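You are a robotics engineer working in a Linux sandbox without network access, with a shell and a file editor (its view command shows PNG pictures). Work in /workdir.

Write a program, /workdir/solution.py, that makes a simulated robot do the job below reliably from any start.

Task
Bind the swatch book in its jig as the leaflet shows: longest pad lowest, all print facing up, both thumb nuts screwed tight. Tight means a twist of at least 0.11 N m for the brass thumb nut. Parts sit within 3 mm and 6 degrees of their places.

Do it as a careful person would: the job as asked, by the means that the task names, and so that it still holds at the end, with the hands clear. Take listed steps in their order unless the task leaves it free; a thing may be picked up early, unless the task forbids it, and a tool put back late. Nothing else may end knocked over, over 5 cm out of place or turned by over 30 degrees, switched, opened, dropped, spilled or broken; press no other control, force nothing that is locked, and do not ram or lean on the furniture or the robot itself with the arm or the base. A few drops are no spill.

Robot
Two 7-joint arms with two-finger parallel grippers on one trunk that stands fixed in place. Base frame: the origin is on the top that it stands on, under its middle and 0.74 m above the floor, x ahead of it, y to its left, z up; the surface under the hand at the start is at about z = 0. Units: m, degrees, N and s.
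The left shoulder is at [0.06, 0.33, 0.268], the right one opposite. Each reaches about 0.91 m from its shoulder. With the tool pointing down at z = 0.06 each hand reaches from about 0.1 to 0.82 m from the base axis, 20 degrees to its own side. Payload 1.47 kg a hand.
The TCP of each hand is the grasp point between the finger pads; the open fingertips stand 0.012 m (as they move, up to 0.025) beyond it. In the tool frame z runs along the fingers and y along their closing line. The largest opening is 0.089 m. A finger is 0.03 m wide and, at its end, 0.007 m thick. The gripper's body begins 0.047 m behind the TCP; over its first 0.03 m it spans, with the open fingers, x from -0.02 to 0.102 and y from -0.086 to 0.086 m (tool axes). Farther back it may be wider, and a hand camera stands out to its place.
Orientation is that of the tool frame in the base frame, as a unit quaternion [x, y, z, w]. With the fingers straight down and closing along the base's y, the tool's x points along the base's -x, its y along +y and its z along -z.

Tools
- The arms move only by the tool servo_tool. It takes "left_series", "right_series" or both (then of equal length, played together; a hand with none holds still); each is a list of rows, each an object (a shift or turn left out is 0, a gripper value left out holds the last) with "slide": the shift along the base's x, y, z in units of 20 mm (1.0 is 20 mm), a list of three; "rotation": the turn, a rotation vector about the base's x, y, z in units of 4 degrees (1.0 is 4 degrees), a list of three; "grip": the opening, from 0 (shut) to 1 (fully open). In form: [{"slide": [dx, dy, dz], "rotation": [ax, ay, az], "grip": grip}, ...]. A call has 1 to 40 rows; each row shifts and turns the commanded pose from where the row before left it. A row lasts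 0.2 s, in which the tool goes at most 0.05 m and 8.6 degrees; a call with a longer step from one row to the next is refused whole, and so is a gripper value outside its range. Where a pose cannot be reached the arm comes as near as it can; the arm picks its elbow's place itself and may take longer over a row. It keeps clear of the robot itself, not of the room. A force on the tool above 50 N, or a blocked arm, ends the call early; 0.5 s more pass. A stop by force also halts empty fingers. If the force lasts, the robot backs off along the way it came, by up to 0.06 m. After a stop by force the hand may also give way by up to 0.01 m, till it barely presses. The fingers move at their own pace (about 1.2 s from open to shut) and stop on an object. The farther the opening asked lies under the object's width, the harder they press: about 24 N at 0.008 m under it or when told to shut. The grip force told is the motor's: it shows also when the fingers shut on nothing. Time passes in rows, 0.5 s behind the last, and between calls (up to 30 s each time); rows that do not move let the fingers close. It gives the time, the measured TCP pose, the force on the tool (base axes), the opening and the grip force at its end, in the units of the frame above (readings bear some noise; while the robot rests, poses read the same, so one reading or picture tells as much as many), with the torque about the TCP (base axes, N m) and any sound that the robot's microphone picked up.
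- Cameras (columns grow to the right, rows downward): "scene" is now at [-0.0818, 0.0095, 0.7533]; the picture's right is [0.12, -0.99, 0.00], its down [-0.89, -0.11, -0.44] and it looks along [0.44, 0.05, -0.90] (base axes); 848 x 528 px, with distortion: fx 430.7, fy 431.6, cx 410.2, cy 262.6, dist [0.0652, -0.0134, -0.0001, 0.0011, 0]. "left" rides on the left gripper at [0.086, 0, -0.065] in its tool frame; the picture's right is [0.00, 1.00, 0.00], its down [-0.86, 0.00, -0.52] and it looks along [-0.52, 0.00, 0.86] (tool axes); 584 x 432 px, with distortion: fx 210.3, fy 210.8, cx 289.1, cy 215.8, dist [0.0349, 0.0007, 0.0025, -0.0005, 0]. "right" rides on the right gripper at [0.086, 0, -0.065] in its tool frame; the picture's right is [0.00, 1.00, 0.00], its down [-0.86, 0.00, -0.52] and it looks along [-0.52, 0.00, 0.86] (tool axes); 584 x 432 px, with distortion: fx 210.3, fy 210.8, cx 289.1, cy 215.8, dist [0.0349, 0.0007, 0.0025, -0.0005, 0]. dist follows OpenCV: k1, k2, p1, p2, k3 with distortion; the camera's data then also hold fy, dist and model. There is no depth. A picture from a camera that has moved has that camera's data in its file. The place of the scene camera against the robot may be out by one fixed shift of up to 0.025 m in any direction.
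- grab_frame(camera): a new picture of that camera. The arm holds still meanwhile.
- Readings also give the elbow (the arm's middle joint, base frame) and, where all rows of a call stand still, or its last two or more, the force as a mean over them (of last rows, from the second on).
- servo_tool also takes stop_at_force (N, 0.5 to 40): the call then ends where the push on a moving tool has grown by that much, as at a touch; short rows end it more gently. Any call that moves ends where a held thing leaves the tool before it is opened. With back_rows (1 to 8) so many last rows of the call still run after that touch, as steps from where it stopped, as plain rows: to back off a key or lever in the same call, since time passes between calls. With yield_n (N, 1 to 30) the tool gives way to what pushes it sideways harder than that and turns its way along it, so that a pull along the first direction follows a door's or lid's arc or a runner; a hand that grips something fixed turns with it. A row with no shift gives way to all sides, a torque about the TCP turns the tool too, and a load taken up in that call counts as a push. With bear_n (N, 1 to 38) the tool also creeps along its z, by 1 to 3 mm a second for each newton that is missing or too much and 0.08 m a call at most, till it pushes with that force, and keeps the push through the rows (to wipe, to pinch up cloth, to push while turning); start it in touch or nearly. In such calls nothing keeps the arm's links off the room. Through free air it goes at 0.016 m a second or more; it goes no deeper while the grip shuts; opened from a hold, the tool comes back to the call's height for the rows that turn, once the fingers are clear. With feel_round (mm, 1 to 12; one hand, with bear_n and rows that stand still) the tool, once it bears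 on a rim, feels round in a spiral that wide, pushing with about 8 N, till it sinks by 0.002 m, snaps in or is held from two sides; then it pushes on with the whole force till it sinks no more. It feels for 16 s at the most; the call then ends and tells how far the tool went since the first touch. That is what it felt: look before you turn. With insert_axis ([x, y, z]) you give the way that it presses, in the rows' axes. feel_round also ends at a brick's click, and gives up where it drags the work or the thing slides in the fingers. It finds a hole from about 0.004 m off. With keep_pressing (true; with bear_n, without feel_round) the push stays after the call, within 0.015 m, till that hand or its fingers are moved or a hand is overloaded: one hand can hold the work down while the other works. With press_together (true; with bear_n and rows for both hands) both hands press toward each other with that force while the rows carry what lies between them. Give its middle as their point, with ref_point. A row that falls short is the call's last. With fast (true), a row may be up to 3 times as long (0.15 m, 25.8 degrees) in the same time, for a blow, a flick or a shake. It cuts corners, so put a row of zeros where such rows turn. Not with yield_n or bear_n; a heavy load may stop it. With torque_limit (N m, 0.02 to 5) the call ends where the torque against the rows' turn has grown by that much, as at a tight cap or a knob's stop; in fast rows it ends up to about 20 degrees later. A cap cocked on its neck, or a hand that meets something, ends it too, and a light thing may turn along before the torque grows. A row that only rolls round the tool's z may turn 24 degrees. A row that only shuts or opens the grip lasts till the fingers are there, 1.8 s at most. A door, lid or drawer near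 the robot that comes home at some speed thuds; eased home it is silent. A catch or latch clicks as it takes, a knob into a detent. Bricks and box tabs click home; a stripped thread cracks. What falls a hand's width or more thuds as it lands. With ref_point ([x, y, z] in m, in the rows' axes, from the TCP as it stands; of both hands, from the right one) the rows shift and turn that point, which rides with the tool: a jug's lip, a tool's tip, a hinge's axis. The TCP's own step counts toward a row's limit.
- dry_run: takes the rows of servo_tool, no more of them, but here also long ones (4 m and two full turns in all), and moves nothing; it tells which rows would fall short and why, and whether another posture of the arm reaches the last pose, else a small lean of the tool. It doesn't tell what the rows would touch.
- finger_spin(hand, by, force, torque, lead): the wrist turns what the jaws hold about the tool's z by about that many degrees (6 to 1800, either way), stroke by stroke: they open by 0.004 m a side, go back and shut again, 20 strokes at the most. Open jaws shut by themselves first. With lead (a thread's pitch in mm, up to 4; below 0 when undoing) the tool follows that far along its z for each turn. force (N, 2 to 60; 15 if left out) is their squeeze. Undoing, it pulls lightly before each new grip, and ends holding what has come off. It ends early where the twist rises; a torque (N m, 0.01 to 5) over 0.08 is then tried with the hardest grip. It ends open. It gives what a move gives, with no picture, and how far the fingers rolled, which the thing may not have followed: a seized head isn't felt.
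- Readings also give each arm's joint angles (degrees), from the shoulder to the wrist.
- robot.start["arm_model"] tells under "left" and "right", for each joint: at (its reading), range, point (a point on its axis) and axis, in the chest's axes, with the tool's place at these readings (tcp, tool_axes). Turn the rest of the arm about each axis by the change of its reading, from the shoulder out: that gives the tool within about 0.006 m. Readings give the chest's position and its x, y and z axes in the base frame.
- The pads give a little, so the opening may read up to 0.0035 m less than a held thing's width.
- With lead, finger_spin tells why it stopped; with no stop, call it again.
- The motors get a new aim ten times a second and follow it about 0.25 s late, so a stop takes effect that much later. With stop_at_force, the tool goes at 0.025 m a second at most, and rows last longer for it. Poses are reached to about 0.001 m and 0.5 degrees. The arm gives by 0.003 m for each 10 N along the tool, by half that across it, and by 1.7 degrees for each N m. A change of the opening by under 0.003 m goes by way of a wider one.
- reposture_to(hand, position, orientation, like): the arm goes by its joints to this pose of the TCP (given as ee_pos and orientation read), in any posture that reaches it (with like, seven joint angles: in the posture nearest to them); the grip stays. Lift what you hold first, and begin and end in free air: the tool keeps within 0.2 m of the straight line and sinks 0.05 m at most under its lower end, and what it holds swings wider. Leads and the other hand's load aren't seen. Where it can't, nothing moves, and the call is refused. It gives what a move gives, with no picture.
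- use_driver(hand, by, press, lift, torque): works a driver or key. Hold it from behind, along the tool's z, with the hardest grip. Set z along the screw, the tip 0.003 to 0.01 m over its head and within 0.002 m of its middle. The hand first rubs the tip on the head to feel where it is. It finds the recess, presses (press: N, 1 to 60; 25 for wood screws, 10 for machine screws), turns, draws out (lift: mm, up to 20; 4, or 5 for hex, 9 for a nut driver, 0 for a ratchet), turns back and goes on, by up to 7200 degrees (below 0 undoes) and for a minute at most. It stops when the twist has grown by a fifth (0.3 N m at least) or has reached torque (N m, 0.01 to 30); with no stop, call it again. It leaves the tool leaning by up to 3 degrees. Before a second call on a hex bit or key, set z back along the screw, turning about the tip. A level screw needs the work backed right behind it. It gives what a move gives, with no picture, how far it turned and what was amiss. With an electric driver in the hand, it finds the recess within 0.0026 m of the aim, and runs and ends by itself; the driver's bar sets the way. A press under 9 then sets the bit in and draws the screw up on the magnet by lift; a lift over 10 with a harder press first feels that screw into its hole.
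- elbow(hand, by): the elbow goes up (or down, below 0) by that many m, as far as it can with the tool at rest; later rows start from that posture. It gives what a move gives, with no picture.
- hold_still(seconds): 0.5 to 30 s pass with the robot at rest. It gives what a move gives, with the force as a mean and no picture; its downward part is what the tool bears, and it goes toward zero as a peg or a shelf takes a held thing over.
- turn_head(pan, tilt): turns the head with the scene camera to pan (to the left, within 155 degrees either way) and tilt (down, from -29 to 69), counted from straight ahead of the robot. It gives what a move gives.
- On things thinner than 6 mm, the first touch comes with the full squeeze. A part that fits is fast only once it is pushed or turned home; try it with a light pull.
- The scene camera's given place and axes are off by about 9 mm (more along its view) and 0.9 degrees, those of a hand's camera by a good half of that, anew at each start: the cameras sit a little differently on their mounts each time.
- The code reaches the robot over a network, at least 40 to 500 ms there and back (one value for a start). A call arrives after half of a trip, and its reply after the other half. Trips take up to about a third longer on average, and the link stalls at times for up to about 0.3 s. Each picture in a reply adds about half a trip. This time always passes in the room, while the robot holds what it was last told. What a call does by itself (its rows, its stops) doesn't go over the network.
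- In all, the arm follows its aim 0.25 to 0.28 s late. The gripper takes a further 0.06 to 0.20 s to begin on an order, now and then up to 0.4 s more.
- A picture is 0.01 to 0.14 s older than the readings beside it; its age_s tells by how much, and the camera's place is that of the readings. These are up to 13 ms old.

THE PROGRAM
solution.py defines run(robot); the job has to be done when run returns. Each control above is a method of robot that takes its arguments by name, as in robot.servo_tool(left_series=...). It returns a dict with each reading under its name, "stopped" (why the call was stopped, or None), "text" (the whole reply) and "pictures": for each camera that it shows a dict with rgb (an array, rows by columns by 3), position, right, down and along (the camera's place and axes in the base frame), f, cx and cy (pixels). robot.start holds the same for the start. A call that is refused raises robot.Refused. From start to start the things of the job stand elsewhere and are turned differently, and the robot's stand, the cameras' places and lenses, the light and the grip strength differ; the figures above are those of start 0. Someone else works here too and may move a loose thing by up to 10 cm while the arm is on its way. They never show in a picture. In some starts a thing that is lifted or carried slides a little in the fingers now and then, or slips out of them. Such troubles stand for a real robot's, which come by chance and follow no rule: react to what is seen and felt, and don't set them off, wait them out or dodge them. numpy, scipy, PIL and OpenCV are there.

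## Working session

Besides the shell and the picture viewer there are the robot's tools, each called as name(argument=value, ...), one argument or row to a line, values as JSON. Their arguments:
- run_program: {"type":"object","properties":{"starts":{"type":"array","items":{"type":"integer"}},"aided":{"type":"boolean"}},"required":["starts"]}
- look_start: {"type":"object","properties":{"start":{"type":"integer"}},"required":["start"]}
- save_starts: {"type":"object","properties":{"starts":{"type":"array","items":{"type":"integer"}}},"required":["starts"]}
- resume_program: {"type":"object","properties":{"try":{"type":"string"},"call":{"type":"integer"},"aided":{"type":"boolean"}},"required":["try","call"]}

Start 0 reads:
time_s: 0.0
left_ee_pos: [0.4402, 0.4313, 0.2405]
left_orientation: [0.0, 1.0, 0.0, 0.0]
left_contact_force: [-0.8, 0.6, 0.2]
left_torque: [0.01, -0.01, 0.03]
left_finger_gap: 0.089
left_grasp_force: 0.1
left_joint angles: [-39.2, -16.3, 22.2, 130.4, 6.7, 64.9, 159.4]
left_elbow: [0.0436, 0.289, 0.5632]
right_ee_pos: [0.4627, -0.0119, 0.3472]
right_orientation: [0.0, 1.0, 0.0, 0.0]
right_contact_force: [-0.7, 0.1, 0.0]
right_torque: [0.0, -0.03, 0.01]
right_finger_gap: 0.0887
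right_grasp_force: 0.0
right_joint angles: [28.0, 7.3, 11.3, 88.8, -1.4, 84.1, -140.7]
right_elbow: [0.1341, -0.2774, 0.5528]
chest position: [0.0001, -0.0002, 0.268]
chest axes: [[1.0, 0.0, 0.0], [0.0, 1.0, 0.0], [0.0, 0.0, 1.0]]
head pan, tilt: [6.9, 63.8]
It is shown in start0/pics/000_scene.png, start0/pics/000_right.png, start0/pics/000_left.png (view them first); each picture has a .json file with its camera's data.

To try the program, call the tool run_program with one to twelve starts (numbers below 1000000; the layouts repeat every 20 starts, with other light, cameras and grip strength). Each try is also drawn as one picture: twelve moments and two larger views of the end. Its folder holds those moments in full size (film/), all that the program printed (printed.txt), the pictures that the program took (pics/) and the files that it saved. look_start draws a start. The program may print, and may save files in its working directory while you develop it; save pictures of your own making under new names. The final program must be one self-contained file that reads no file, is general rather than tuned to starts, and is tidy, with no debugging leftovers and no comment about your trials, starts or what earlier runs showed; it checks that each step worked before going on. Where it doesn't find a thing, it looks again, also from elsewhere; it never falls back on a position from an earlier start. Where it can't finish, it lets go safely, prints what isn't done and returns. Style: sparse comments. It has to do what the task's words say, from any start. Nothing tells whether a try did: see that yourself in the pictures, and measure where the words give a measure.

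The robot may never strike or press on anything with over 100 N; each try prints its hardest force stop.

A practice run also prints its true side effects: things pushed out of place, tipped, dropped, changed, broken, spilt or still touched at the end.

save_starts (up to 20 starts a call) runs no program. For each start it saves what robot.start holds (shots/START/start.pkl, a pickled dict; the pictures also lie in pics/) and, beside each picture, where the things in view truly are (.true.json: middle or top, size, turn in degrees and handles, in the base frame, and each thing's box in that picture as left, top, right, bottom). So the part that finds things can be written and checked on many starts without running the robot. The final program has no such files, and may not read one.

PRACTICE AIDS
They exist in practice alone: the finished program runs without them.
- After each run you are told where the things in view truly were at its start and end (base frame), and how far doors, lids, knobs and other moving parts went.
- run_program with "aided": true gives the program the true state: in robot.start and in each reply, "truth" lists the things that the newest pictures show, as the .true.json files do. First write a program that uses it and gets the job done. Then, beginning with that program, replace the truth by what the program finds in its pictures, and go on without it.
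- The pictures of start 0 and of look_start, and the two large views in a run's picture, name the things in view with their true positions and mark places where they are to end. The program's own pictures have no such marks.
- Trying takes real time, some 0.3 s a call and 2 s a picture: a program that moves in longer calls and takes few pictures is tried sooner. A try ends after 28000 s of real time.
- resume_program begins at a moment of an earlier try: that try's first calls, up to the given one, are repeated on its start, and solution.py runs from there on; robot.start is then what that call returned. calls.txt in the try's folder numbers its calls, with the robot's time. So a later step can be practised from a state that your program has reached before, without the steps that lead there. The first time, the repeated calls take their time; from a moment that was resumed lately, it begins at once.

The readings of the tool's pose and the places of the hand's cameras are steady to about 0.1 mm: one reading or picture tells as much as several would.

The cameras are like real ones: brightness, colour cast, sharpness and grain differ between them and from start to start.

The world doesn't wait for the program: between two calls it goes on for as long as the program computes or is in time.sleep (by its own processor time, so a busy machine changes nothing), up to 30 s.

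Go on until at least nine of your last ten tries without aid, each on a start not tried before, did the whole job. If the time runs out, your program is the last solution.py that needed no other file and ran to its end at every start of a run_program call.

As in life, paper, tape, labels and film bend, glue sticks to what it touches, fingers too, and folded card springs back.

```bash
cd /workdir; ls -laR . | head -50; cat start0/pics/*.json; nproc; python3 -c "import cv2,scipy,numpy,sys;print(cv2.__version__,scipy.__version__,numpy.__version__,sys.version)"
```

```text
.:
total 16
drwxr-xr-x  4 agent agent 4096 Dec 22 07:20 .
drwxr-xr-x 22 root  root  4096 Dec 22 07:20 ..
drwxr-xr-x  2 agent agent 4096 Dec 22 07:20 pics
drwxr-xr-x  3 agent agent 4096 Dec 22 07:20 start0

./pics:
total 8
drwxr-xr-x 2 agent agent 4096 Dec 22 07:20 .
drwxr-xr-x 4 agent agent 4096 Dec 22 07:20 ..

./start0:
total 12
drwxr-xr-x 3 agent agent 4096 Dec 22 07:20 .
drwxr-xr-x 4 agent agent 4096 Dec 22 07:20 ..
drwxr-xr-x 2 agent agent 4096 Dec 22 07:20 pics

./start0/pics:
total 1208
drwxr-xr-x 2 agent agent   4096 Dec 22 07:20 .
drwxr-xr-x 3 agent agent   4096 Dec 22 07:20 ..
-rw-r--r-- 1 agent agent    273 Jan  1  1970 000_left.json
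-rw-r--r-- 1 agent agent 317175 Jan  1  1970 000_left.png
-rw-r--r-- 1 agent agent    267 Jan  1  1970 000_right.json
-rw-r--r-- 1 agent agent 332642 Jan  1  1970 000_right.png
-rw-r--r-- 1 agent agent    277 Jan  1  1970 000_scene.json
-rw-r--r-- 1 agent agent 558758 Jan  1  1970 000_scene.png
{"position": [0.3531, 0.4311, 0.3043], "right": [-0.0006, 1.0, 0.0002], "down": [0.8561, 0.0004, 0.5168], "along": [0.5168, 0.0004, -0.8561], "f": 210.3, "cx": 289.1, "cy": 215.8, "fy": 210.8, "dist": [0.0349, 0.0007, 0.0025, -0.0005, 0], "model": "radial", "age_s": 0.099}{"position": [0.376, -0.0124, 0.4119], "right": [-0.0007, 1.0, -0.0], "down": [0.856, 0.0006, 0.517], "along": [0.517, 0.0003, -0.856], "f": 210.3, "cx": 289.1, "cy": 215.8, "fy": 210.8, "dist": [0.0349, 0.0007, 0.0025, -0.0005, 0], "model": "radial", "age_s": 0.107}{"position": [-0.0818, 0.0095, 0.7533], "right": [0.1206, -0.9927, 0.0], "down": [-0.8907, -0.1082, -0.4415], "along": [0.4383, 0.0533, -0.8973], "f": 430.7, "cx": 410.2, "cy": 262.6, "fy": 431.6, "dist": [0.0652, -0.0134, -0.0001, 0.0011, 0], "model": "radial", "age_s": 0.11}2
4.12.0 1.16.1 2.3.5 3.13.15 (main, Aug  5 2026, 12:25:43) [GCC 15.3.0]
```

View /workdir/start0/pics/000_scene.png

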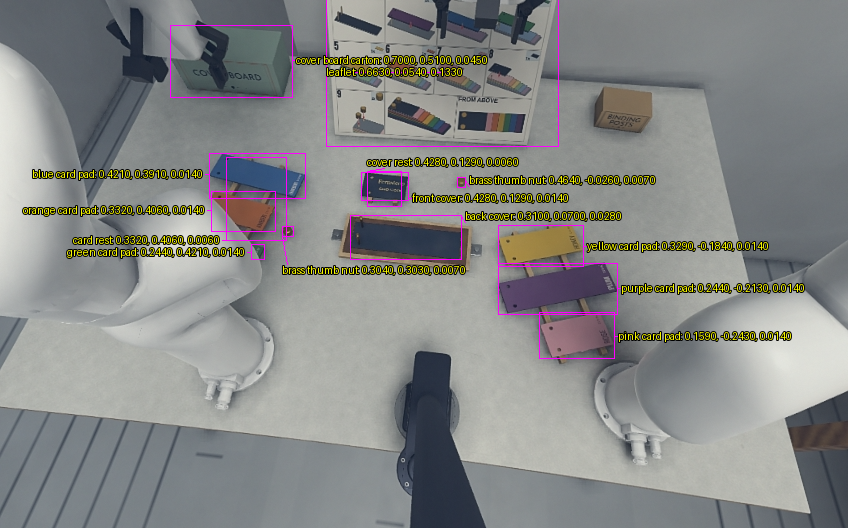

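View /workdir/start0/pics/000_right.png

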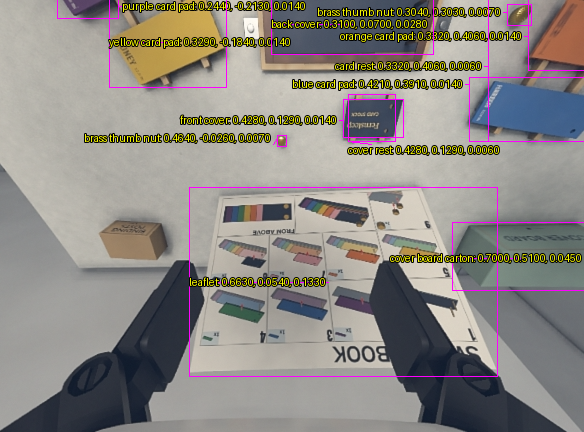

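View /workdir/start0/pics/000_left.png

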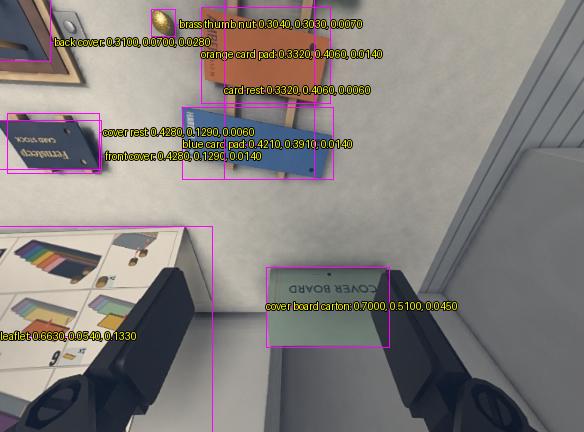

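save_starts(
  starts=[0,1,2,3,4,5,6,7,8,9,10,11,12,13,14,15,16,17,18,19],
)

```text
shots/0: start.pkl, pics/000_scene.true.json, pics/000_right.true.json, pics/000_left.true.json
shots/1: start.pkl, pics/000_scene.true.json, pics/000_right.true.json, pics/000_left.true.json
shots/2: start.pkl, pics/000_scene.true.json, pics/000_right.true.json, pics/000_left.true.json
shots/3: start.pkl, pics/000_scene.true.json, pics/000_right.true.json, pics/000_left.true.json
shots/4: start.pkl, pics/000_scene.true.json, pics/000_right.true.json, pics/000_left.true.json
shots/5: start.pkl, pics/000_scene.true.json, pics/000_right.true.json, pics/000_left.true.json
shots/6: start.pkl, pics/000_scene.true.json, pics/000_right.true.json, pics/000_left.true.json
shots/7: start.pkl, pics/000_scene.true.json, pics/000_right.true.json, pics/000_left.true.json
shots/8: start.pkl, pics/000_scene.true.json, pics/000_right.true.json, pics/000_left.true.json
shots/9: start.pkl, pics/000_scene.true.json, pics/000_right.true.json, pics/000_left.true.json
shots/10: start.pkl, pics/000_scene.true.json, pics/000_right.true.json, pics/000_left.true.json
shots/11: start.pkl, pics/000_scene.true.json, pics/000_right.true.json, pics/000_left.true.json
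shots/12: start.pkl, pics/000_scene.true.json, pics/000_right.true.json, pics/000_left.true.json
shots/13: start.pkl, pics/000_scene.true.json, pics/000_right.true.json, pics/000_left.true.json
shots/14: start.pkl, pics/000_scene.true.json, pics/000_right.true.json, pics/000_left.true.json
shots/15: start.pkl, pics/000_scene.true.json, pics/000_right.true.json, pics/000_left.true.json
shots/16: start.pkl, pics/000_scene.true.json, pics/000_right.true.json, pics/000_left.true.json
shots/17: start.pkl, pics/000_scene.true.json, pics/000_right.true.json, pics/000_left.true.json
shots/18: start.pkl, pics/000_scene.true.json, pics/000_right.true.json, pics/000_left.true.json
shots/19: start.pkl, pics/000_scene.true.json, pics/000_right.true.json, pics/000_left.true.json
```

```bash
cd /workdir; ls shots/0 shots/0/pics; cat shots/0/pics/000_scene.true.json; python3 -c "
import pickle
d=pickle.load(open('shots/0/start.pkl','rb'))
for k,v in d.items():
    if k=='pictures':
        for c,p in v.items(): print(c,{a:(b if a!='rgb' else b.shape) for a,b in p.items()})
    else: print(k,repr(v))
"
```

```text
shots/0:
pics
start.pkl

shots/0/pics:
000_left.json
000_left.png
000_left.true.json
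000_right.json
000_right.png
000_right.true.json
000_scene.json
000_scene.png
000_scene.true.json
{"time_s": 0.0, "things": [{"name": "purple card pad", "centre": [0.244, -0.213, 0.014], "size": [0.204, 0.058, 0.004], "yaw": -71.0, "tilt": 0, "foot_top_z": [0.012, 0.017], "box": [498, 263, 617, 314]}, {"name": "blue card pad", "centre": [0.421, 0.391, 0.014], "size": [0.185, 0.058, 0.004], "yaw": -99.0, "tilt": 0, "foot_top_z": [0.012, 0.017], "box": [209, 153, 305, 198]}, {"name": "green card pad", "centre": [0.244, 0.421, 0.014], "size": [0.166, 0.058, 0.004], "yaw": -99.0, "tilt": 0, "foot_top_z": [0.012, 0.017], "box": [251, 244, 264, 259]}, {"name": "yellow card pad", "centre": [0.329, -0.184, 0.014], "size": [0.147, 0.058, 0.004], "yaw": -71.0, "tilt": 0, "foot_top_z": [0.012, 0.017], "box": [498, 225, 583, 266]}, {"name": "orange card pad", "centre": [0.332, 0.406, 0.014], "size": [0.128, 0.058, 0.004], "yaw": -99.0, "tilt": 0, "foot_top_z": [0.012, 0.017], "box": [211, 191, 275, 231]}, {"name": "pink card pad", "centre": [0.159, -0.243, 0.014], "size": [0.109, 0.058, 0.004], "yaw": -71.0, "tilt": 0, "foot_top_z": [0.012, 0.017], "box": [539, 312, 614, 358]}, {"name": "front cover", "centre": [0.428, 0.129, 0.014], "size": [0.09, 0.058, 0.003], "yaw": -90.0, "tilt": 0, "foot_top_z": [0.012, 0.015], "box": [361, 172, 408, 200]}, {"name": "brass thumb nut", "centre": [0.304, 0.303, 0.007], "size": [0.017, 0.016, 0.013], "yaw": -125.0, "tilt": 0, "foot_top_z": [0.0, 0.013], "box": [282, 226, 293, 236]}, {"name": "brass thumb nut", "centre": [0.464, -0.026, 0.007], "size": [0.017, 0.016, 0.013], "yaw": -40.0, "tilt": 0, "foot_top_z": [0.0, 0.013], "box": [457, 177, 465, 187]}, {"name": "card rest", "centre": [0.332, 0.406, 0.006], "size": [0.082, 0.26, 0.012], "yaw":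 -99.0, "tilt": 0, "foot_top_z": [0.0, 0.012], "box": [226, 157, 286, 240]}, {"name": "leaflet", "centre": [0.663, 0.054, 0.133], "size": [0.42, 0.193, 0.265], "yaw": -87.0, "tilt": 0, "foot_top_z": [0.0, 0.265], "box": [326, -7, 558, 146]}, {"name": "cover board carton", "centre": [0.7, 0.51, 0.045], "size": [0.22, 0.1, 0.09], "yaw": -88.0, "tilt": 0, "foot_top_z": [0.0, 0.09], "box": [170, 25, 292, 97]}, {"name": "cover rest", "centre": [0.428, 0.129, 0.006], "size": [0.062, 0.072, 0.012], "yaw": -90.0, "tilt": 0, "foot_top_z": [0.0, 0.012], "box": [367, 171, 401, 206]}, {"name": "back cover", "centre": [0.31, 0.07, 0.028], "size": [0.21, 0.058, 0.04], "yaw": -90.0, "tilt": 0, "foot_top_z": [0.008, 0.048], "box": [350, 215, 461, 259]}]}stopped None
text 'time_s: 0.0\nleft_ee_pos: [0.4402, 0.4313, 0.2405]\nleft_orientation: [0.0, 1.0, 0.0, 0.0]\nleft_contact_force: [-0.8, 0.6, 0.2]\nleft_torque: [0.01, -0.01, 0.03]\nleft_finger_gap: 0.089\nleft_grasp_force: 0.1\nleft_joint angles: [-39.2, -16.3, 22.2, 130.4, 6.7, 64.9, 159.4]\nleft_elbow: [0.0436, 0.289, 0.5632]\nright_ee_pos: [0.4627, -0.0119, 0.3472]\nright_orientation: [0.0, 1.0, 0.0, 0.0]\nright_contact_force: [-0.7, 0.1, 0.0]\nright_torque: [0.0, -0.03, 0.01]\nright_finger_gap: 0.0887\nright_grasp_force: 0.0\nright_joint angles: [28.0, 7.3, 11.3, 88.8, -1.4, 84.1, -140.7]\nright_elbow: [0.1341, -0.2774, 0.5528]\nchest position: [0.0001, -0.0002, 0.268]\nchest axes: [[1.0, 0.0, 0.0], [0.0, 1.0, 0.0], [0.0, 0.0, 1.0]]\nhead pan, tilt: [6.9, 63.8]'
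time_s 0.0
left_ee_pos [0.4402, 0.4313, 0.2405]
left_orientation [0.0, 1.0, 0.0, 0.0]
left_contact_force [-0.8, 0.6, 0.2]
left_torque [0.01, -0.01, 0.03]
left_finger_gap 0.089
left_grasp_force 0.1
left_joint angles [-39.2, -16.3, 22.2, 130.4, 6.7, 64.9, 159.4]
left_elbow [0.0436, 0.289, 0.5632]
right_ee_pos [0.4627, -0.0119, 0.3472]
right_orientation [0.0, 1.0, 0.0, 0.0]
right_contact_force [-0.7, 0.1, 0.0]
right_torque [0.0, -0.03, 0.01]
right_finger_gap 0.0887
right_grasp_force 0.0
right_joint angles [28.0, 7.3, 11.3, 88.8, -1.4, 84.1, -140.7]
right_elbow [0.1341, -0.2774, 0.5528]
chest position [0.0001, -0.0002, 0.268]
chest axes [[1.0, 0.0, 0.0], [0.0, 1.0, 0.0], [0.0, 0.0, 1.0]]
head pan, tilt [6.9, 63.8]
scene {'position': array([-0.0818,  0.0095,  0.7533]), 'right': array([ 0.1206, -0.9927,  0.    ]), 'down': array([-0.8907, -0.1082, -0.4415]), 'along': array([ 0.4383,  0.0533, -0.8973]), 'f': 430.7, 'cx': 410.2, 'cy': 262.6, 'fy': 431.6, 'dist': array([ 0.0652, -0.0134, -0.0001,  0.0011,  0.    ]), 'model': 'radial', 'age_s': 0.11, 'rgb': (528, 848, 3)}
right {'position': array([ 0.376 , -0.0124,  0.4119]), 'right': array([-7.e-04,  1.e+00, -0.e+00]), 'down': array([8.56e-01, 6.00e-04, 5.17e-01]), 'along': array([ 5.17e-01,  3.00e-04, -8.56e-01]), 'f': 210.3, 'cx': 289.1, 'cy': 215.8, 'fy': 210.8, 'dist': array([ 0.0349,  0.0007,  0.0025, -0.0005,  0.    ]), 'model': 'radial', 'age_s': 0.107, 'rgb': (432, 584, 3)}
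left {'position': array([0.3531, 0.4311, 0.3043]), 'right': array([-6.e-04,  1.e+00,  2.e-04]), 'down': array([8.561e-01, 4.000e-04, 5.168e-01]), 'along': array([ 5.168e-01,  4.000e-04, -8.561e-01]), 'f': 210.3, 'cx': 289.1, 'cy': 215.8, 'fy': 210.8, 'dist': array([ 0.0349,  0.0007,  0.0025, -0.0005,  0.    ]), 'model': 'radial', 'age_s': 0.099, 'rgb': (432, 584, 3)}
arm_model {'left': {'at': [-39.16, -16.27, 22.19, 130.39, 6.71, 64.88, 159.37], 'range': [[-175.0, 175.0], [-116.0, 118.0], [-175.0, 175.0], [-3.0, 181.0], [-175.0, 175.0], [-95.0, 178.0], [-175.0, 175.0]], 'point': [[0.06, 0.33, 0.0], [0.06, 0.33, 0.0], [-0.0036, 0.2782, 0.2813], [0.0451, 0.2923, 0.2949], [0.3691, 0.4046, 0.2192], [0.3691, 0.4046, 0.2192], [0.4402, 0.4314, 0.1222]], 'axis': [[0.0, 0.0, -1.0], [-0.6315, 0.7754, 0.0], [0.2172, 0.1769, -0.96], [-0.3036, 0.9469, 0.1058], [-0.8473, -0.3191, 0.4245], [-0.3524, 0.9358, 0.0], [0.0, 0.0, 1.0]], 'slides': [False, False, False, False, False, False, False], 'tcp': [0.4402, 0.4314, -0.0276], 'tool_axes': [[-1.0, 0.0, 0.0], [0.0, 1.0, 0.0], [0.0, 0.0, -1.0]]}, 'right': {'at': [27.99, 7.27, 11.3, 88.77, -1.43, 84.1, -140.66], 'range': [[-175.0, 175.0], [-116.0, 118.0], [-175.0, 175.0], [-3.0, 181.0], [-175.0, 175.0], [-95.0, 178.0], [-175.0, 175.0]], 'point': [[0.06, -0.33, 0.0], [0.06, -0.33, 0.0], [0.0927, -0.3126, 0.2907], [0.133, -0.2796, 0.2842], [0.4039, -0.06, 0.326], [0.4039, -0.06, 0.326], [0.4627, -0.0119, 0.229]], 'axis': [[0.0, 0.0, 1.0], [-0.4692, 0.8831, 0.0], [0.1117, 0.0594, 0.992], [-0.6317, 0.7748, 0.0248], [0.7693, 0.6306, -0.1028], [-0.6339, 0.7734, 0.0], [0.0001, 0.0, -1.0]], 'slides': [False, False, False, False, False, False, False], 'tcp': [0.4627, -0.0119, 0.0792], 'tool_axes': [[-1.0, 0.0, -0.0001], [0.0, 1.0, 0.0], [0.0001, 0.0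, -1.0]]}}
```

```bash
cd /workdir; mkdir -p v; python3 -c "
import pickle,cv2,numpy as np,json
for k in range(0,20,4):
    ims=[pickle.load(open(f'shots/{s}/start.pkl','rb'))['pictures']['scene']['rgb'] for s in range(k,k+4)]
    cv2.imwrite(f'v/sc{k}.png',np.vstack([np.hstack(ims[:2]),np.hstack(ims[2:])])[...,::-1])
for s in range(20):
    T={}
    for c in ['scene','left','right']:
        for t in json.load(open(f'shots/{s}/pics/000_{c}.true.json'))['things']:
            T[(t['name'],tuple(t['centre']))]=t
    d=pickle.load(open(f'shots/{s}/start.pkl','rb'))
    print('--',s,d['left_ee_pos'],d['right_ee_pos'],d['head pan, tilt'],d['chest position'],d['arm_model']['left']['point'][0])
    print('; '.join(f\"{t['name'].replace(' card pad','')} {t['centre'][0]:.3f},{t['centre'][1]:.3f} {t['yaw']:.0f} L{t['size'][0]*1000:.0f}\" for k,t in sorted(T.items())))
"
```

```text
-- 0 [0.4402, 0.4313, 0.2405] [0.4627, -0.0119, 0.3472] [6.9, 63.8] [0.0001, -0.0002, 0.268] [0.06, 0.33, 0.0]
back cover 0.310,0.070 -90 L210; blue 0.421,0.391 -99 L185; brass thumb nut 0.304,0.303 -125 L17; brass thumb nut 0.464,-0.026 -40 L17; card rest 0.332,0.406 -99 L82; cover board carton 0.700,0.510 -88 L220; cover rest 0.428,0.129 -90 L62; front cover 0.428,0.129 -90 L90; green 0.244,0.421 -99 L166; leaflet 0.663,0.054 -87 L420; orange 0.332,0.406 -99 L128; pink 0.159,-0.243 -71 L109; purple 0.244,-0.213 -71 L204; yellow 0.329,-0.184 -71 L147
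-- 1 [0.4525, 0.4194, 0.3024] [0.4628, -0.0024, 0.3187] [4.4, 64.0] [-0.0, -0.0001, 0.2681] [0.06, 0.33, 0.0]
back cover 0.260,0.020 -90 L210; blue 0.370,0.271 -99 L185; brass thumb nut 0.192,0.039 143 L17; brass thumb nut 0.360,0.439 137 L17; card rest 0.281,0.285 -99 L82; cover board carton 0.650,0.460 -88 L220; cover rest 0.404,-0.020 -116 L62; front cover 0.404,-0.020 -116 L90; green 0.192,0.298 -99 L166; leaflet 0.600,-0.038 -88 L420; orange 0.281,0.285 -99 L128; pink 0.206,-0.299 -100 L109; purple 0.295,-0.314 -100 L204; yellow 0.384,-0.329 -100 L147
-- 2 [0.3823, 0.0858, 0.2892] [0.3707, -0.277, 0.3317] [-6.4, 61.7] [-0.0001, 0.0001, 0.268] [0.06, 0.33, 0.0]
back cover 0.310,-0.080 -90 L210; blue 0.453,0.114 -118 L185; brass thumb nut 0.152,-0.099 150 L17; brass thumb nut 0.186,0.012 -76 L17; card rest 0.355,-0.357 -119 L82; card rest 0.374,0.156 -118 L82; cover rest 0.460,-0.109 -60 L62; front cover 0.460,-0.109 -60 L90; green 0.295,0.199 -118 L166; leaflet 0.662,-0.170 -89 L420; orange 0.374,0.156 -118 L128; pink 0.276,-0.313 -119 L109; purple 0.355,-0.357 -119 L204; yellow 0.433,-0.401 -119 L147
-- 3 [0.4907, 0.3696, 0.2775] [0.462, -0.0285, 0.3257] [0.3, 58.4] [0.0, 0.0, 0.2678] [0.06, 0.33, 0.0]
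back cover 0.310,0.070 -90 L210; blue 0.376,0.302 -93 L185; brass thumb nut 0.438,0.091 -78 L17; brass thumb nut 0.502,0.128 -31 L17; card rest 0.245,-0.181 -89 L82; card rest 0.286,0.306 -93 L82; cover board carton 0.700,0.510 -88 L220; cover rest 0.467,-0.009 -64 L62; front cover 0.467,-0.009 -64 L90; green 0.196,0.310 -93 L166; leaflet 0.668,0.147 -90 L420; orange 0.286,0.306 -93 L128; pink 0.155,-0.181 -89 L109; purple 0.245,-0.181 -89 L204; yellow 0.335,-0.180 -89 L147
-- 4 [0.4545, 0.3692, 0.2815] [0.3886, -0.0451, 0.3409] [5.7, 61.1] [-0.0001, 0.0001, 0.2679] [0.06, 0.33, 0.0]
back cover 0.310,0.020 -90 L210; blue 0.365,0.282 -118 L185; brass thumb nut 0.499,0.123 -41 L17; brass thumb nut 0.512,-0.004 134 L17; card rest 0.285,0.325 -118 L82; card rest 0.419,-0.298 -77 L82; cover board carton 0.700,0.460 -88 L220; cover rest 0.439,-0.030 -111 L62; front cover 0.439,-0.030 -111 L90; green 0.206,0.367 -118 L166; leaflet 0.655,0.034 -90 L420; orange 0.285,0.325 -118 L128; pink 0.332,-0.318 -77 L109; purple 0.419,-0.298 -77 L204; yellow 0.507,-0.278 -77 L147
-- 5 [0.3918, 0.2464, 0.3372] [0.3888, -0.0464, 0.2889] [13.2, 59.4] [0.0, -0.0001, 0.268] [0.06, 0.33, 0.0]
back cover 0.310,0.070 -90 L210; blue 0.374,0.371 -78 L185; brass thumb nut 0.328,-0.130 130 L17; brass thumb nut 0.380,-0.042 151 L17; card rest 0.286,0.352 -78 L82; card rest 0.451,-0.236 -94 L82; cover rest 0.468,0.022 -97 L62; front cover 0.468,0.022 -97 L90; green 0.198,0.334 -78 L166; leaflet 0.645,0.106 -96 L420; orange 0.286,0.352 -78 L128; pink 0.361,-0.230 -94 L109; purple 0.451,-0.236 -94 L204; yellow 0.541,-0.242 -94 L147
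-- 6 [0.5199, 0.0615, 0.3491] [0.4854, -0.45, 0.2664] [-16.7, 64.9] [0.0, 0.0, 0.2679] [0.06, 0.33, 0.0]
back cover 0.310,-0.130 -90 L210; binding post carton 0.680,-0.560 -95 L100; blue 0.333,0.181 -76 L185; brass thumb nut 0.181,-0.217 -143 L17; brass thumb nut 0.233,-0.038 166 L17; card rest 0.315,-0.461 -77 L82; cover board carton 0.700,0.310 -88 L220; cover rest 0.421,-0.138 -103 L62; front cover 0.421,-0.138 -103 L90; green 0.158,0.136 -76 L166; leaflet 0.634,-0.230 -98 L420; orange 0.246,0.159 -76 L128; purple 0.315,-0.461 -77 L204; yellow 0.403,-0.441 -77 L147
-- 7 [0.4411, 0.3001, 0.2792] [0.3827, -0.0837, 0.3369] [1.5, 62.6] [-0.0001, -0.0001, 0.2681] [0.06, 0.33, 0.0]
back cover 0.310,-0.030 -90 L210; blue 0.402,0.210 -113 L185; brass thumb nut 0.224,0.052 54 L17; brass thumb nut 0.484,0.380 174 L17; card rest 0.273,-0.290 -107 L82; card rest 0.320,0.246 -113 L82; cover board carton 0.700,0.410 -88 L220; cover rest 0.423,-0.081 -78 L62; front cover 0.423,-0.081 -78 L90; green 0.237,0.281 -113 L166; leaflet 0.608,-0.034 -90 L420; orange 0.320,0.246 -113 L128; pink 0.187,-0.264 -107 L109; purple 0.273,-0.290 -107 L204; yellow 0.360,-0.315 -107 L147
-- 8 [0.3469, 0.1819, 0.3499] [0.4405, -0.1419, 0.2925] [-0.1, 62.6] [0.0002, -0.0002, 0.2679] [0.06, 0.33, 0.0]
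back cover 0.310,-0.030 -90 L210; blue 0.414,0.283 -93 L185; brass thumb nut 0.172,-0.124 -32 L17; brass thumb nut 0.210,-0.129 -4 L17; card rest 0.305,-0.317 -117 L82; card rest 0.324,0.288 -93 L82; cover rest 0.440,-0.012 -96 L62; front cover 0.440,-0.012 -96 L90; green 0.235,0.292 -93 L166; leaflet 0.614,0.040 -93 L420; orange 0.324,0.288 -93 L128; pink 0.226,-0.276 -117 L109; purple 0.305,-0.317 -117 L204; yellow 0.385,-0.358 -117 L147
-- 9 [0.4554, 0.0814, 0.2611] [0.3671, -0.2819, 0.3411] [-19.6, 66.6] [0.0, -0.0, 0.268] [0.06, 0.33, 0.0]
back cover 0.260,-0.180 -90 L210; blue 0.269,0.086 -110 L185; brass thumb nut 0.168,-0.167 -80 L17; brass thumb nut 0.366,0.141 113 L17; card rest 0.184,0.117 -110 L82; card rest 0.309,-0.459 -106 L82; cover board carton 0.650,0.260 -88 L220; cover rest 0.425,-0.269 -68 L62; front cover 0.425,-0.269 -68 L90; green 0.099,0.148 -110 L166; leaflet 0.606,-0.231 -86 L420; orange 0.184,0.117 -110 L128; pink 0.222,-0.434 -106 L109; purple 0.309,-0.459 -106 L204; yellow 0.395,-0.484 -106 L147
-- 10 [0.4434, 0.2972, 0.2532] [0.3872, -0.0578, 0.3282] [6.3, 60.5] [-0.0, -0.0, 0.2679] [0.06, 0.33, 0.0]
back cover 0.310,0.020 -90 L210; blue 0.488,0.321 -82 L185; brass thumb nut 0.163,0.086 93 L17; brass thumb nut 0.392,0.142 -52 L17; card rest 0.398,0.309 -82 L82; card rest 0.400,-0.249 -78 L82; cover board carton 0.700,0.460 -88 L220; cover rest 0.470,0.058 -62 L62; front cover 0.470,0.058 -62 L90; green 0.309,0.297 -82 L166; leaflet 0.669,-0.094 -89 L420; orange 0.398,0.309 -82 L128; pink 0.311,-0.267 -78 L109; purple 0.400,-0.249 -78 L204; yellow 0.488,-0.231 -78 L147
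-- 11 [0.3985, 0.3556, 0.281] [0.4627, 0.004, 0.3344] [7.6, 59.0] [0.0, 0.0, 0.2681] [0.06, 0.33, 0.0]
back cover 0.310,0.070 -90 L210; blue 0.540,0.354 -106 L185; brass thumb nut 0.218,-0.037 -77 L17; brass thumb nut 0.474,0.181 14 L17; card rest 0.357,-0.217 -77 L82; card rest 0.454,0.379 -106 L82; cover board carton 0.700,0.510 -88 L220; cover rest 0.426,0.081 -67 L62; front cover 0.426,0.081 -67 L90; green 0.368,0.404 -106 L166; leaflet 0.662,-0.014 -88 L420; orange 0.454,0.379 -106 L128; pink 0.270,-0.237 -77 L109; purple 0.357,-0.217 -77 L204; yellow 0.445,-0.197 -77 L147
-- 12 [0.4217, 0.1908, 0.275] [0.4379, -0.1499, 0.274] [1.4, 62.5] [-0.0001, -0.0001, 0.2681] [0.06, 0.33, 0.0]
back cover 0.310,-0.030 -90 L210; blue 0.435,0.281 -109 L185; brass thumb nut 0.168,-0.007 71 L17; brass thumb nut 0.393,-0.041 -22 L17; card rest 0.326,-0.351 -103 L82; card rest 0.349,0.310 -109 L82; cover board carton 0.700,0.410 -88 L220; cover rest 0.465,-0.044 -96 L62; front cover 0.465,-0.044 -96 L90; green 0.264,0.339 -109 L166; leaflet 0.630,-0.090 -93 L420; orange 0.349,0.310 -109 L128; pink 0.238,-0.331 -103 L109; purple 0.326,-0.351 -103 L204; yellow 0.414,-0.371 -103 L147
-- 13 [0.3762, 0.1088, 0.2938] [0.3506, -0.3021, 0.35] [-20.7, 63.1] [-0.0, 0.0, 0.2682] [0.06, 0.33, 0.0]
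back cover 0.310,-0.130 -90 L210; blue 0.414,0.188 -82 L185; brass thumb nut 0.355,-0.299 -139 L17; brass thumb nut 0.500,-0.033 61 L17; card rest 0.245,-0.466 -83 L82; card rest 0.325,0.176 -82 L82; cover rest 0.433,-0.161 -71 L62; front cover 0.433,-0.161 -71 L90; green 0.236,0.163 -82 L166; leaflet 0.664,-0.048 -92 L420; orange 0.325,0.176 -82 L128; pink 0.156,-0.478 -83 L109; purple 0.245,-0.466 -83 L204; yellow 0.335,-0.455 -83 L147
-- 14 [0.4629, -0.0013, 0.2763] [0.0685, -0.7305, 0.3202] [-27.8, 63.4] [-0.0001, 0.0001, 0.2681] [0.06, 0.33, 0.0]
back cover 0.310,-0.230 -90 L210; blue 0.360,0.033 -112 L185; brass thumb nut 0.389,-0.155 131 L17; brass thumb nut 0.457,-0.173 -98 L17; card rest 0.233,-0.542 -118 L82; card rest 0.276,0.066 -112 L82; cover board carton 0.700,0.210 -88 L220; cover rest 0.471,-0.260 -91 L62; front cover 0.471,-0.260 -91 L90; green 0.193,0.100 -112 L166; leaflet 0.636,-0.261 -91 L420; orange 0.276,0.066 -112 L128; pink 0.153,-0.500 -118 L109; purple 0.233,-0.542 -118 L204; yellow 0.312,-0.585 -118 L147
-- 15 [0.3969, 0.4151, 0.2987] [0.4624, 0.0197, 0.328] [6.9, 62.9] [-0.0001, -0.0001, 0.2679] [0.06, 0.33, 0.0]
back cover 0.260,0.070 -90 L210; blue 0.440,0.380 -85 L185; brass thumb nut 0.180,0.193 109 L17; brass thumb nut 0.334,0.221 179 L17; card rest 0.255,-0.207 -69 L82; card rest 0.350,0.372 -85 L82; cover board carton 0.650,0.510 -88 L220; cover rest 0.376,0.103 -94 L62; front cover 0.376,0.103 -94 L90; green 0.261,0.364 -85 L166; leaflet 0.603,0.047 -94 L420; orange 0.350,0.372 -85 L128; pink 0.171,-0.240 -69 L109; purple 0.255,-0.207 -69 L204; yellow 0.339,-0.174 -69 L147
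-- 16 [0.4567, 0.0754, 0.2441] [0.3996, -0.2329, 0.2953] [-8.7, 62.6] [0.0, -0.0001, 0.2681] [0.06, 0.33, 0.0]
back cover 0.310,-0.080 -90 L210; blue 0.396,0.219 -78 L185; brass thumb nut 0.124,-0.008 -81 L17; brass thumb nut 0.409,-0.200 115 L17; card rest 0.308,0.200 -78 L82; card rest 0.361,-0.387 -86 L82; cover board carton 0.700,0.360 -88 L220; cover rest 0.442,-0.075 -118 L62; front cover 0.442,-0.075 -118 L90; green 0.220,0.181 -78 L166; leaflet 0.630,-0.209 -85 L420; orange 0.308,0.200 -78 L128; pink 0.272,-0.394 -86 L109; purple 0.361,-0.387 -86 L204; yellow 0.451,-0.381 -86 L147
-- 17 [0.3816, 0.2621, 0.3211] [0.3885, -0.0486, 0.3394] [-6.5, 63.0] [-0.0, 0.0001, 0.2679] [0.06, 0.33, 0.0]
back cover 0.310,0.020 -90 L210; blue 0.478,0.273 -110 L185; brass thumb nut 0.164,0.162 98 L17; brass thumb nut 0.476,0.126 139 L17; card rest 0.285,-0.298 -97 L82; card rest 0.394,0.305 -110 L82; cover rest 0.466,0.013 -74 L62; front cover 0.466,0.013 -74 L90; green 0.309,0.336 -110 L166; leaflet 0.650,-0.013 -90 L420; orange 0.394,0.305 -110 L128; pink 0.196,-0.287 -97 L109; purple 0.285,-0.298 -97 L204; yellow 0.374,-0.308 -97 L147
-- 18 [0.3867, 0.254, 0.2851] [0.3858, -0.0679, 0.3461] [-10.1, 63.8] [-0.0001, 0.0001, 0.268] [0.06, 0.33, 0.0]
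back cover 0.310,-0.030 -90 L210; blue 0.369,0.304 -86 L185; brass thumb nut 0.189,-0.051 110 L17; brass thumb nut 0.550,0.178 166 L17; card rest 0.279,0.297 -86 L82; cover board carton 0.700,0.410 -88 L220; cover rest 0.437,-0.044 -58 L62; front cover 0.437,-0.044 -58 L90; green 0.189,0.290 -86 L166; leaflet 0.647,-0.120 -93 L420; orange 0.279,0.297 -86 L128; pink 0.164,-0.355 -88 L109; purple 0.254,-0.351 -88 L204; yellow 0.344,-0.348 -88 L147
-- 19 [0.3972, 0.2372, 0.3092] [0.3721, -0.1231, 0.3152] [-7.0, 60.6] [0.0, 0.0001, 0.2681] [0.06, 0.33, 0.0]
back cover 0.310,-0.030 -90 L210; blue 0.445,0.267 -108 L185; brass thumb nut 0.404,0.001 170 L17; brass thumb nut 0.619,0.231 -20 L17; card rest 0.319,-0.344 -57 L82; card rest 0.359,0.295 -108 L82; cover board carton 0.700,0.410 -88 L220; cover rest 0.457,-0.120 -108 L62; front cover 0.457,-0.120 -108 L90; green 0.274,0.323 -108 L166; leaflet 0.615,-0.130 -90 L420; orange 0.359,0.295 -108 L128; pink 0.244,-0.393 -57 L109; purple 0.319,-0.344 -57 L204; yellow 0.394,-0.295 -57 L147
```

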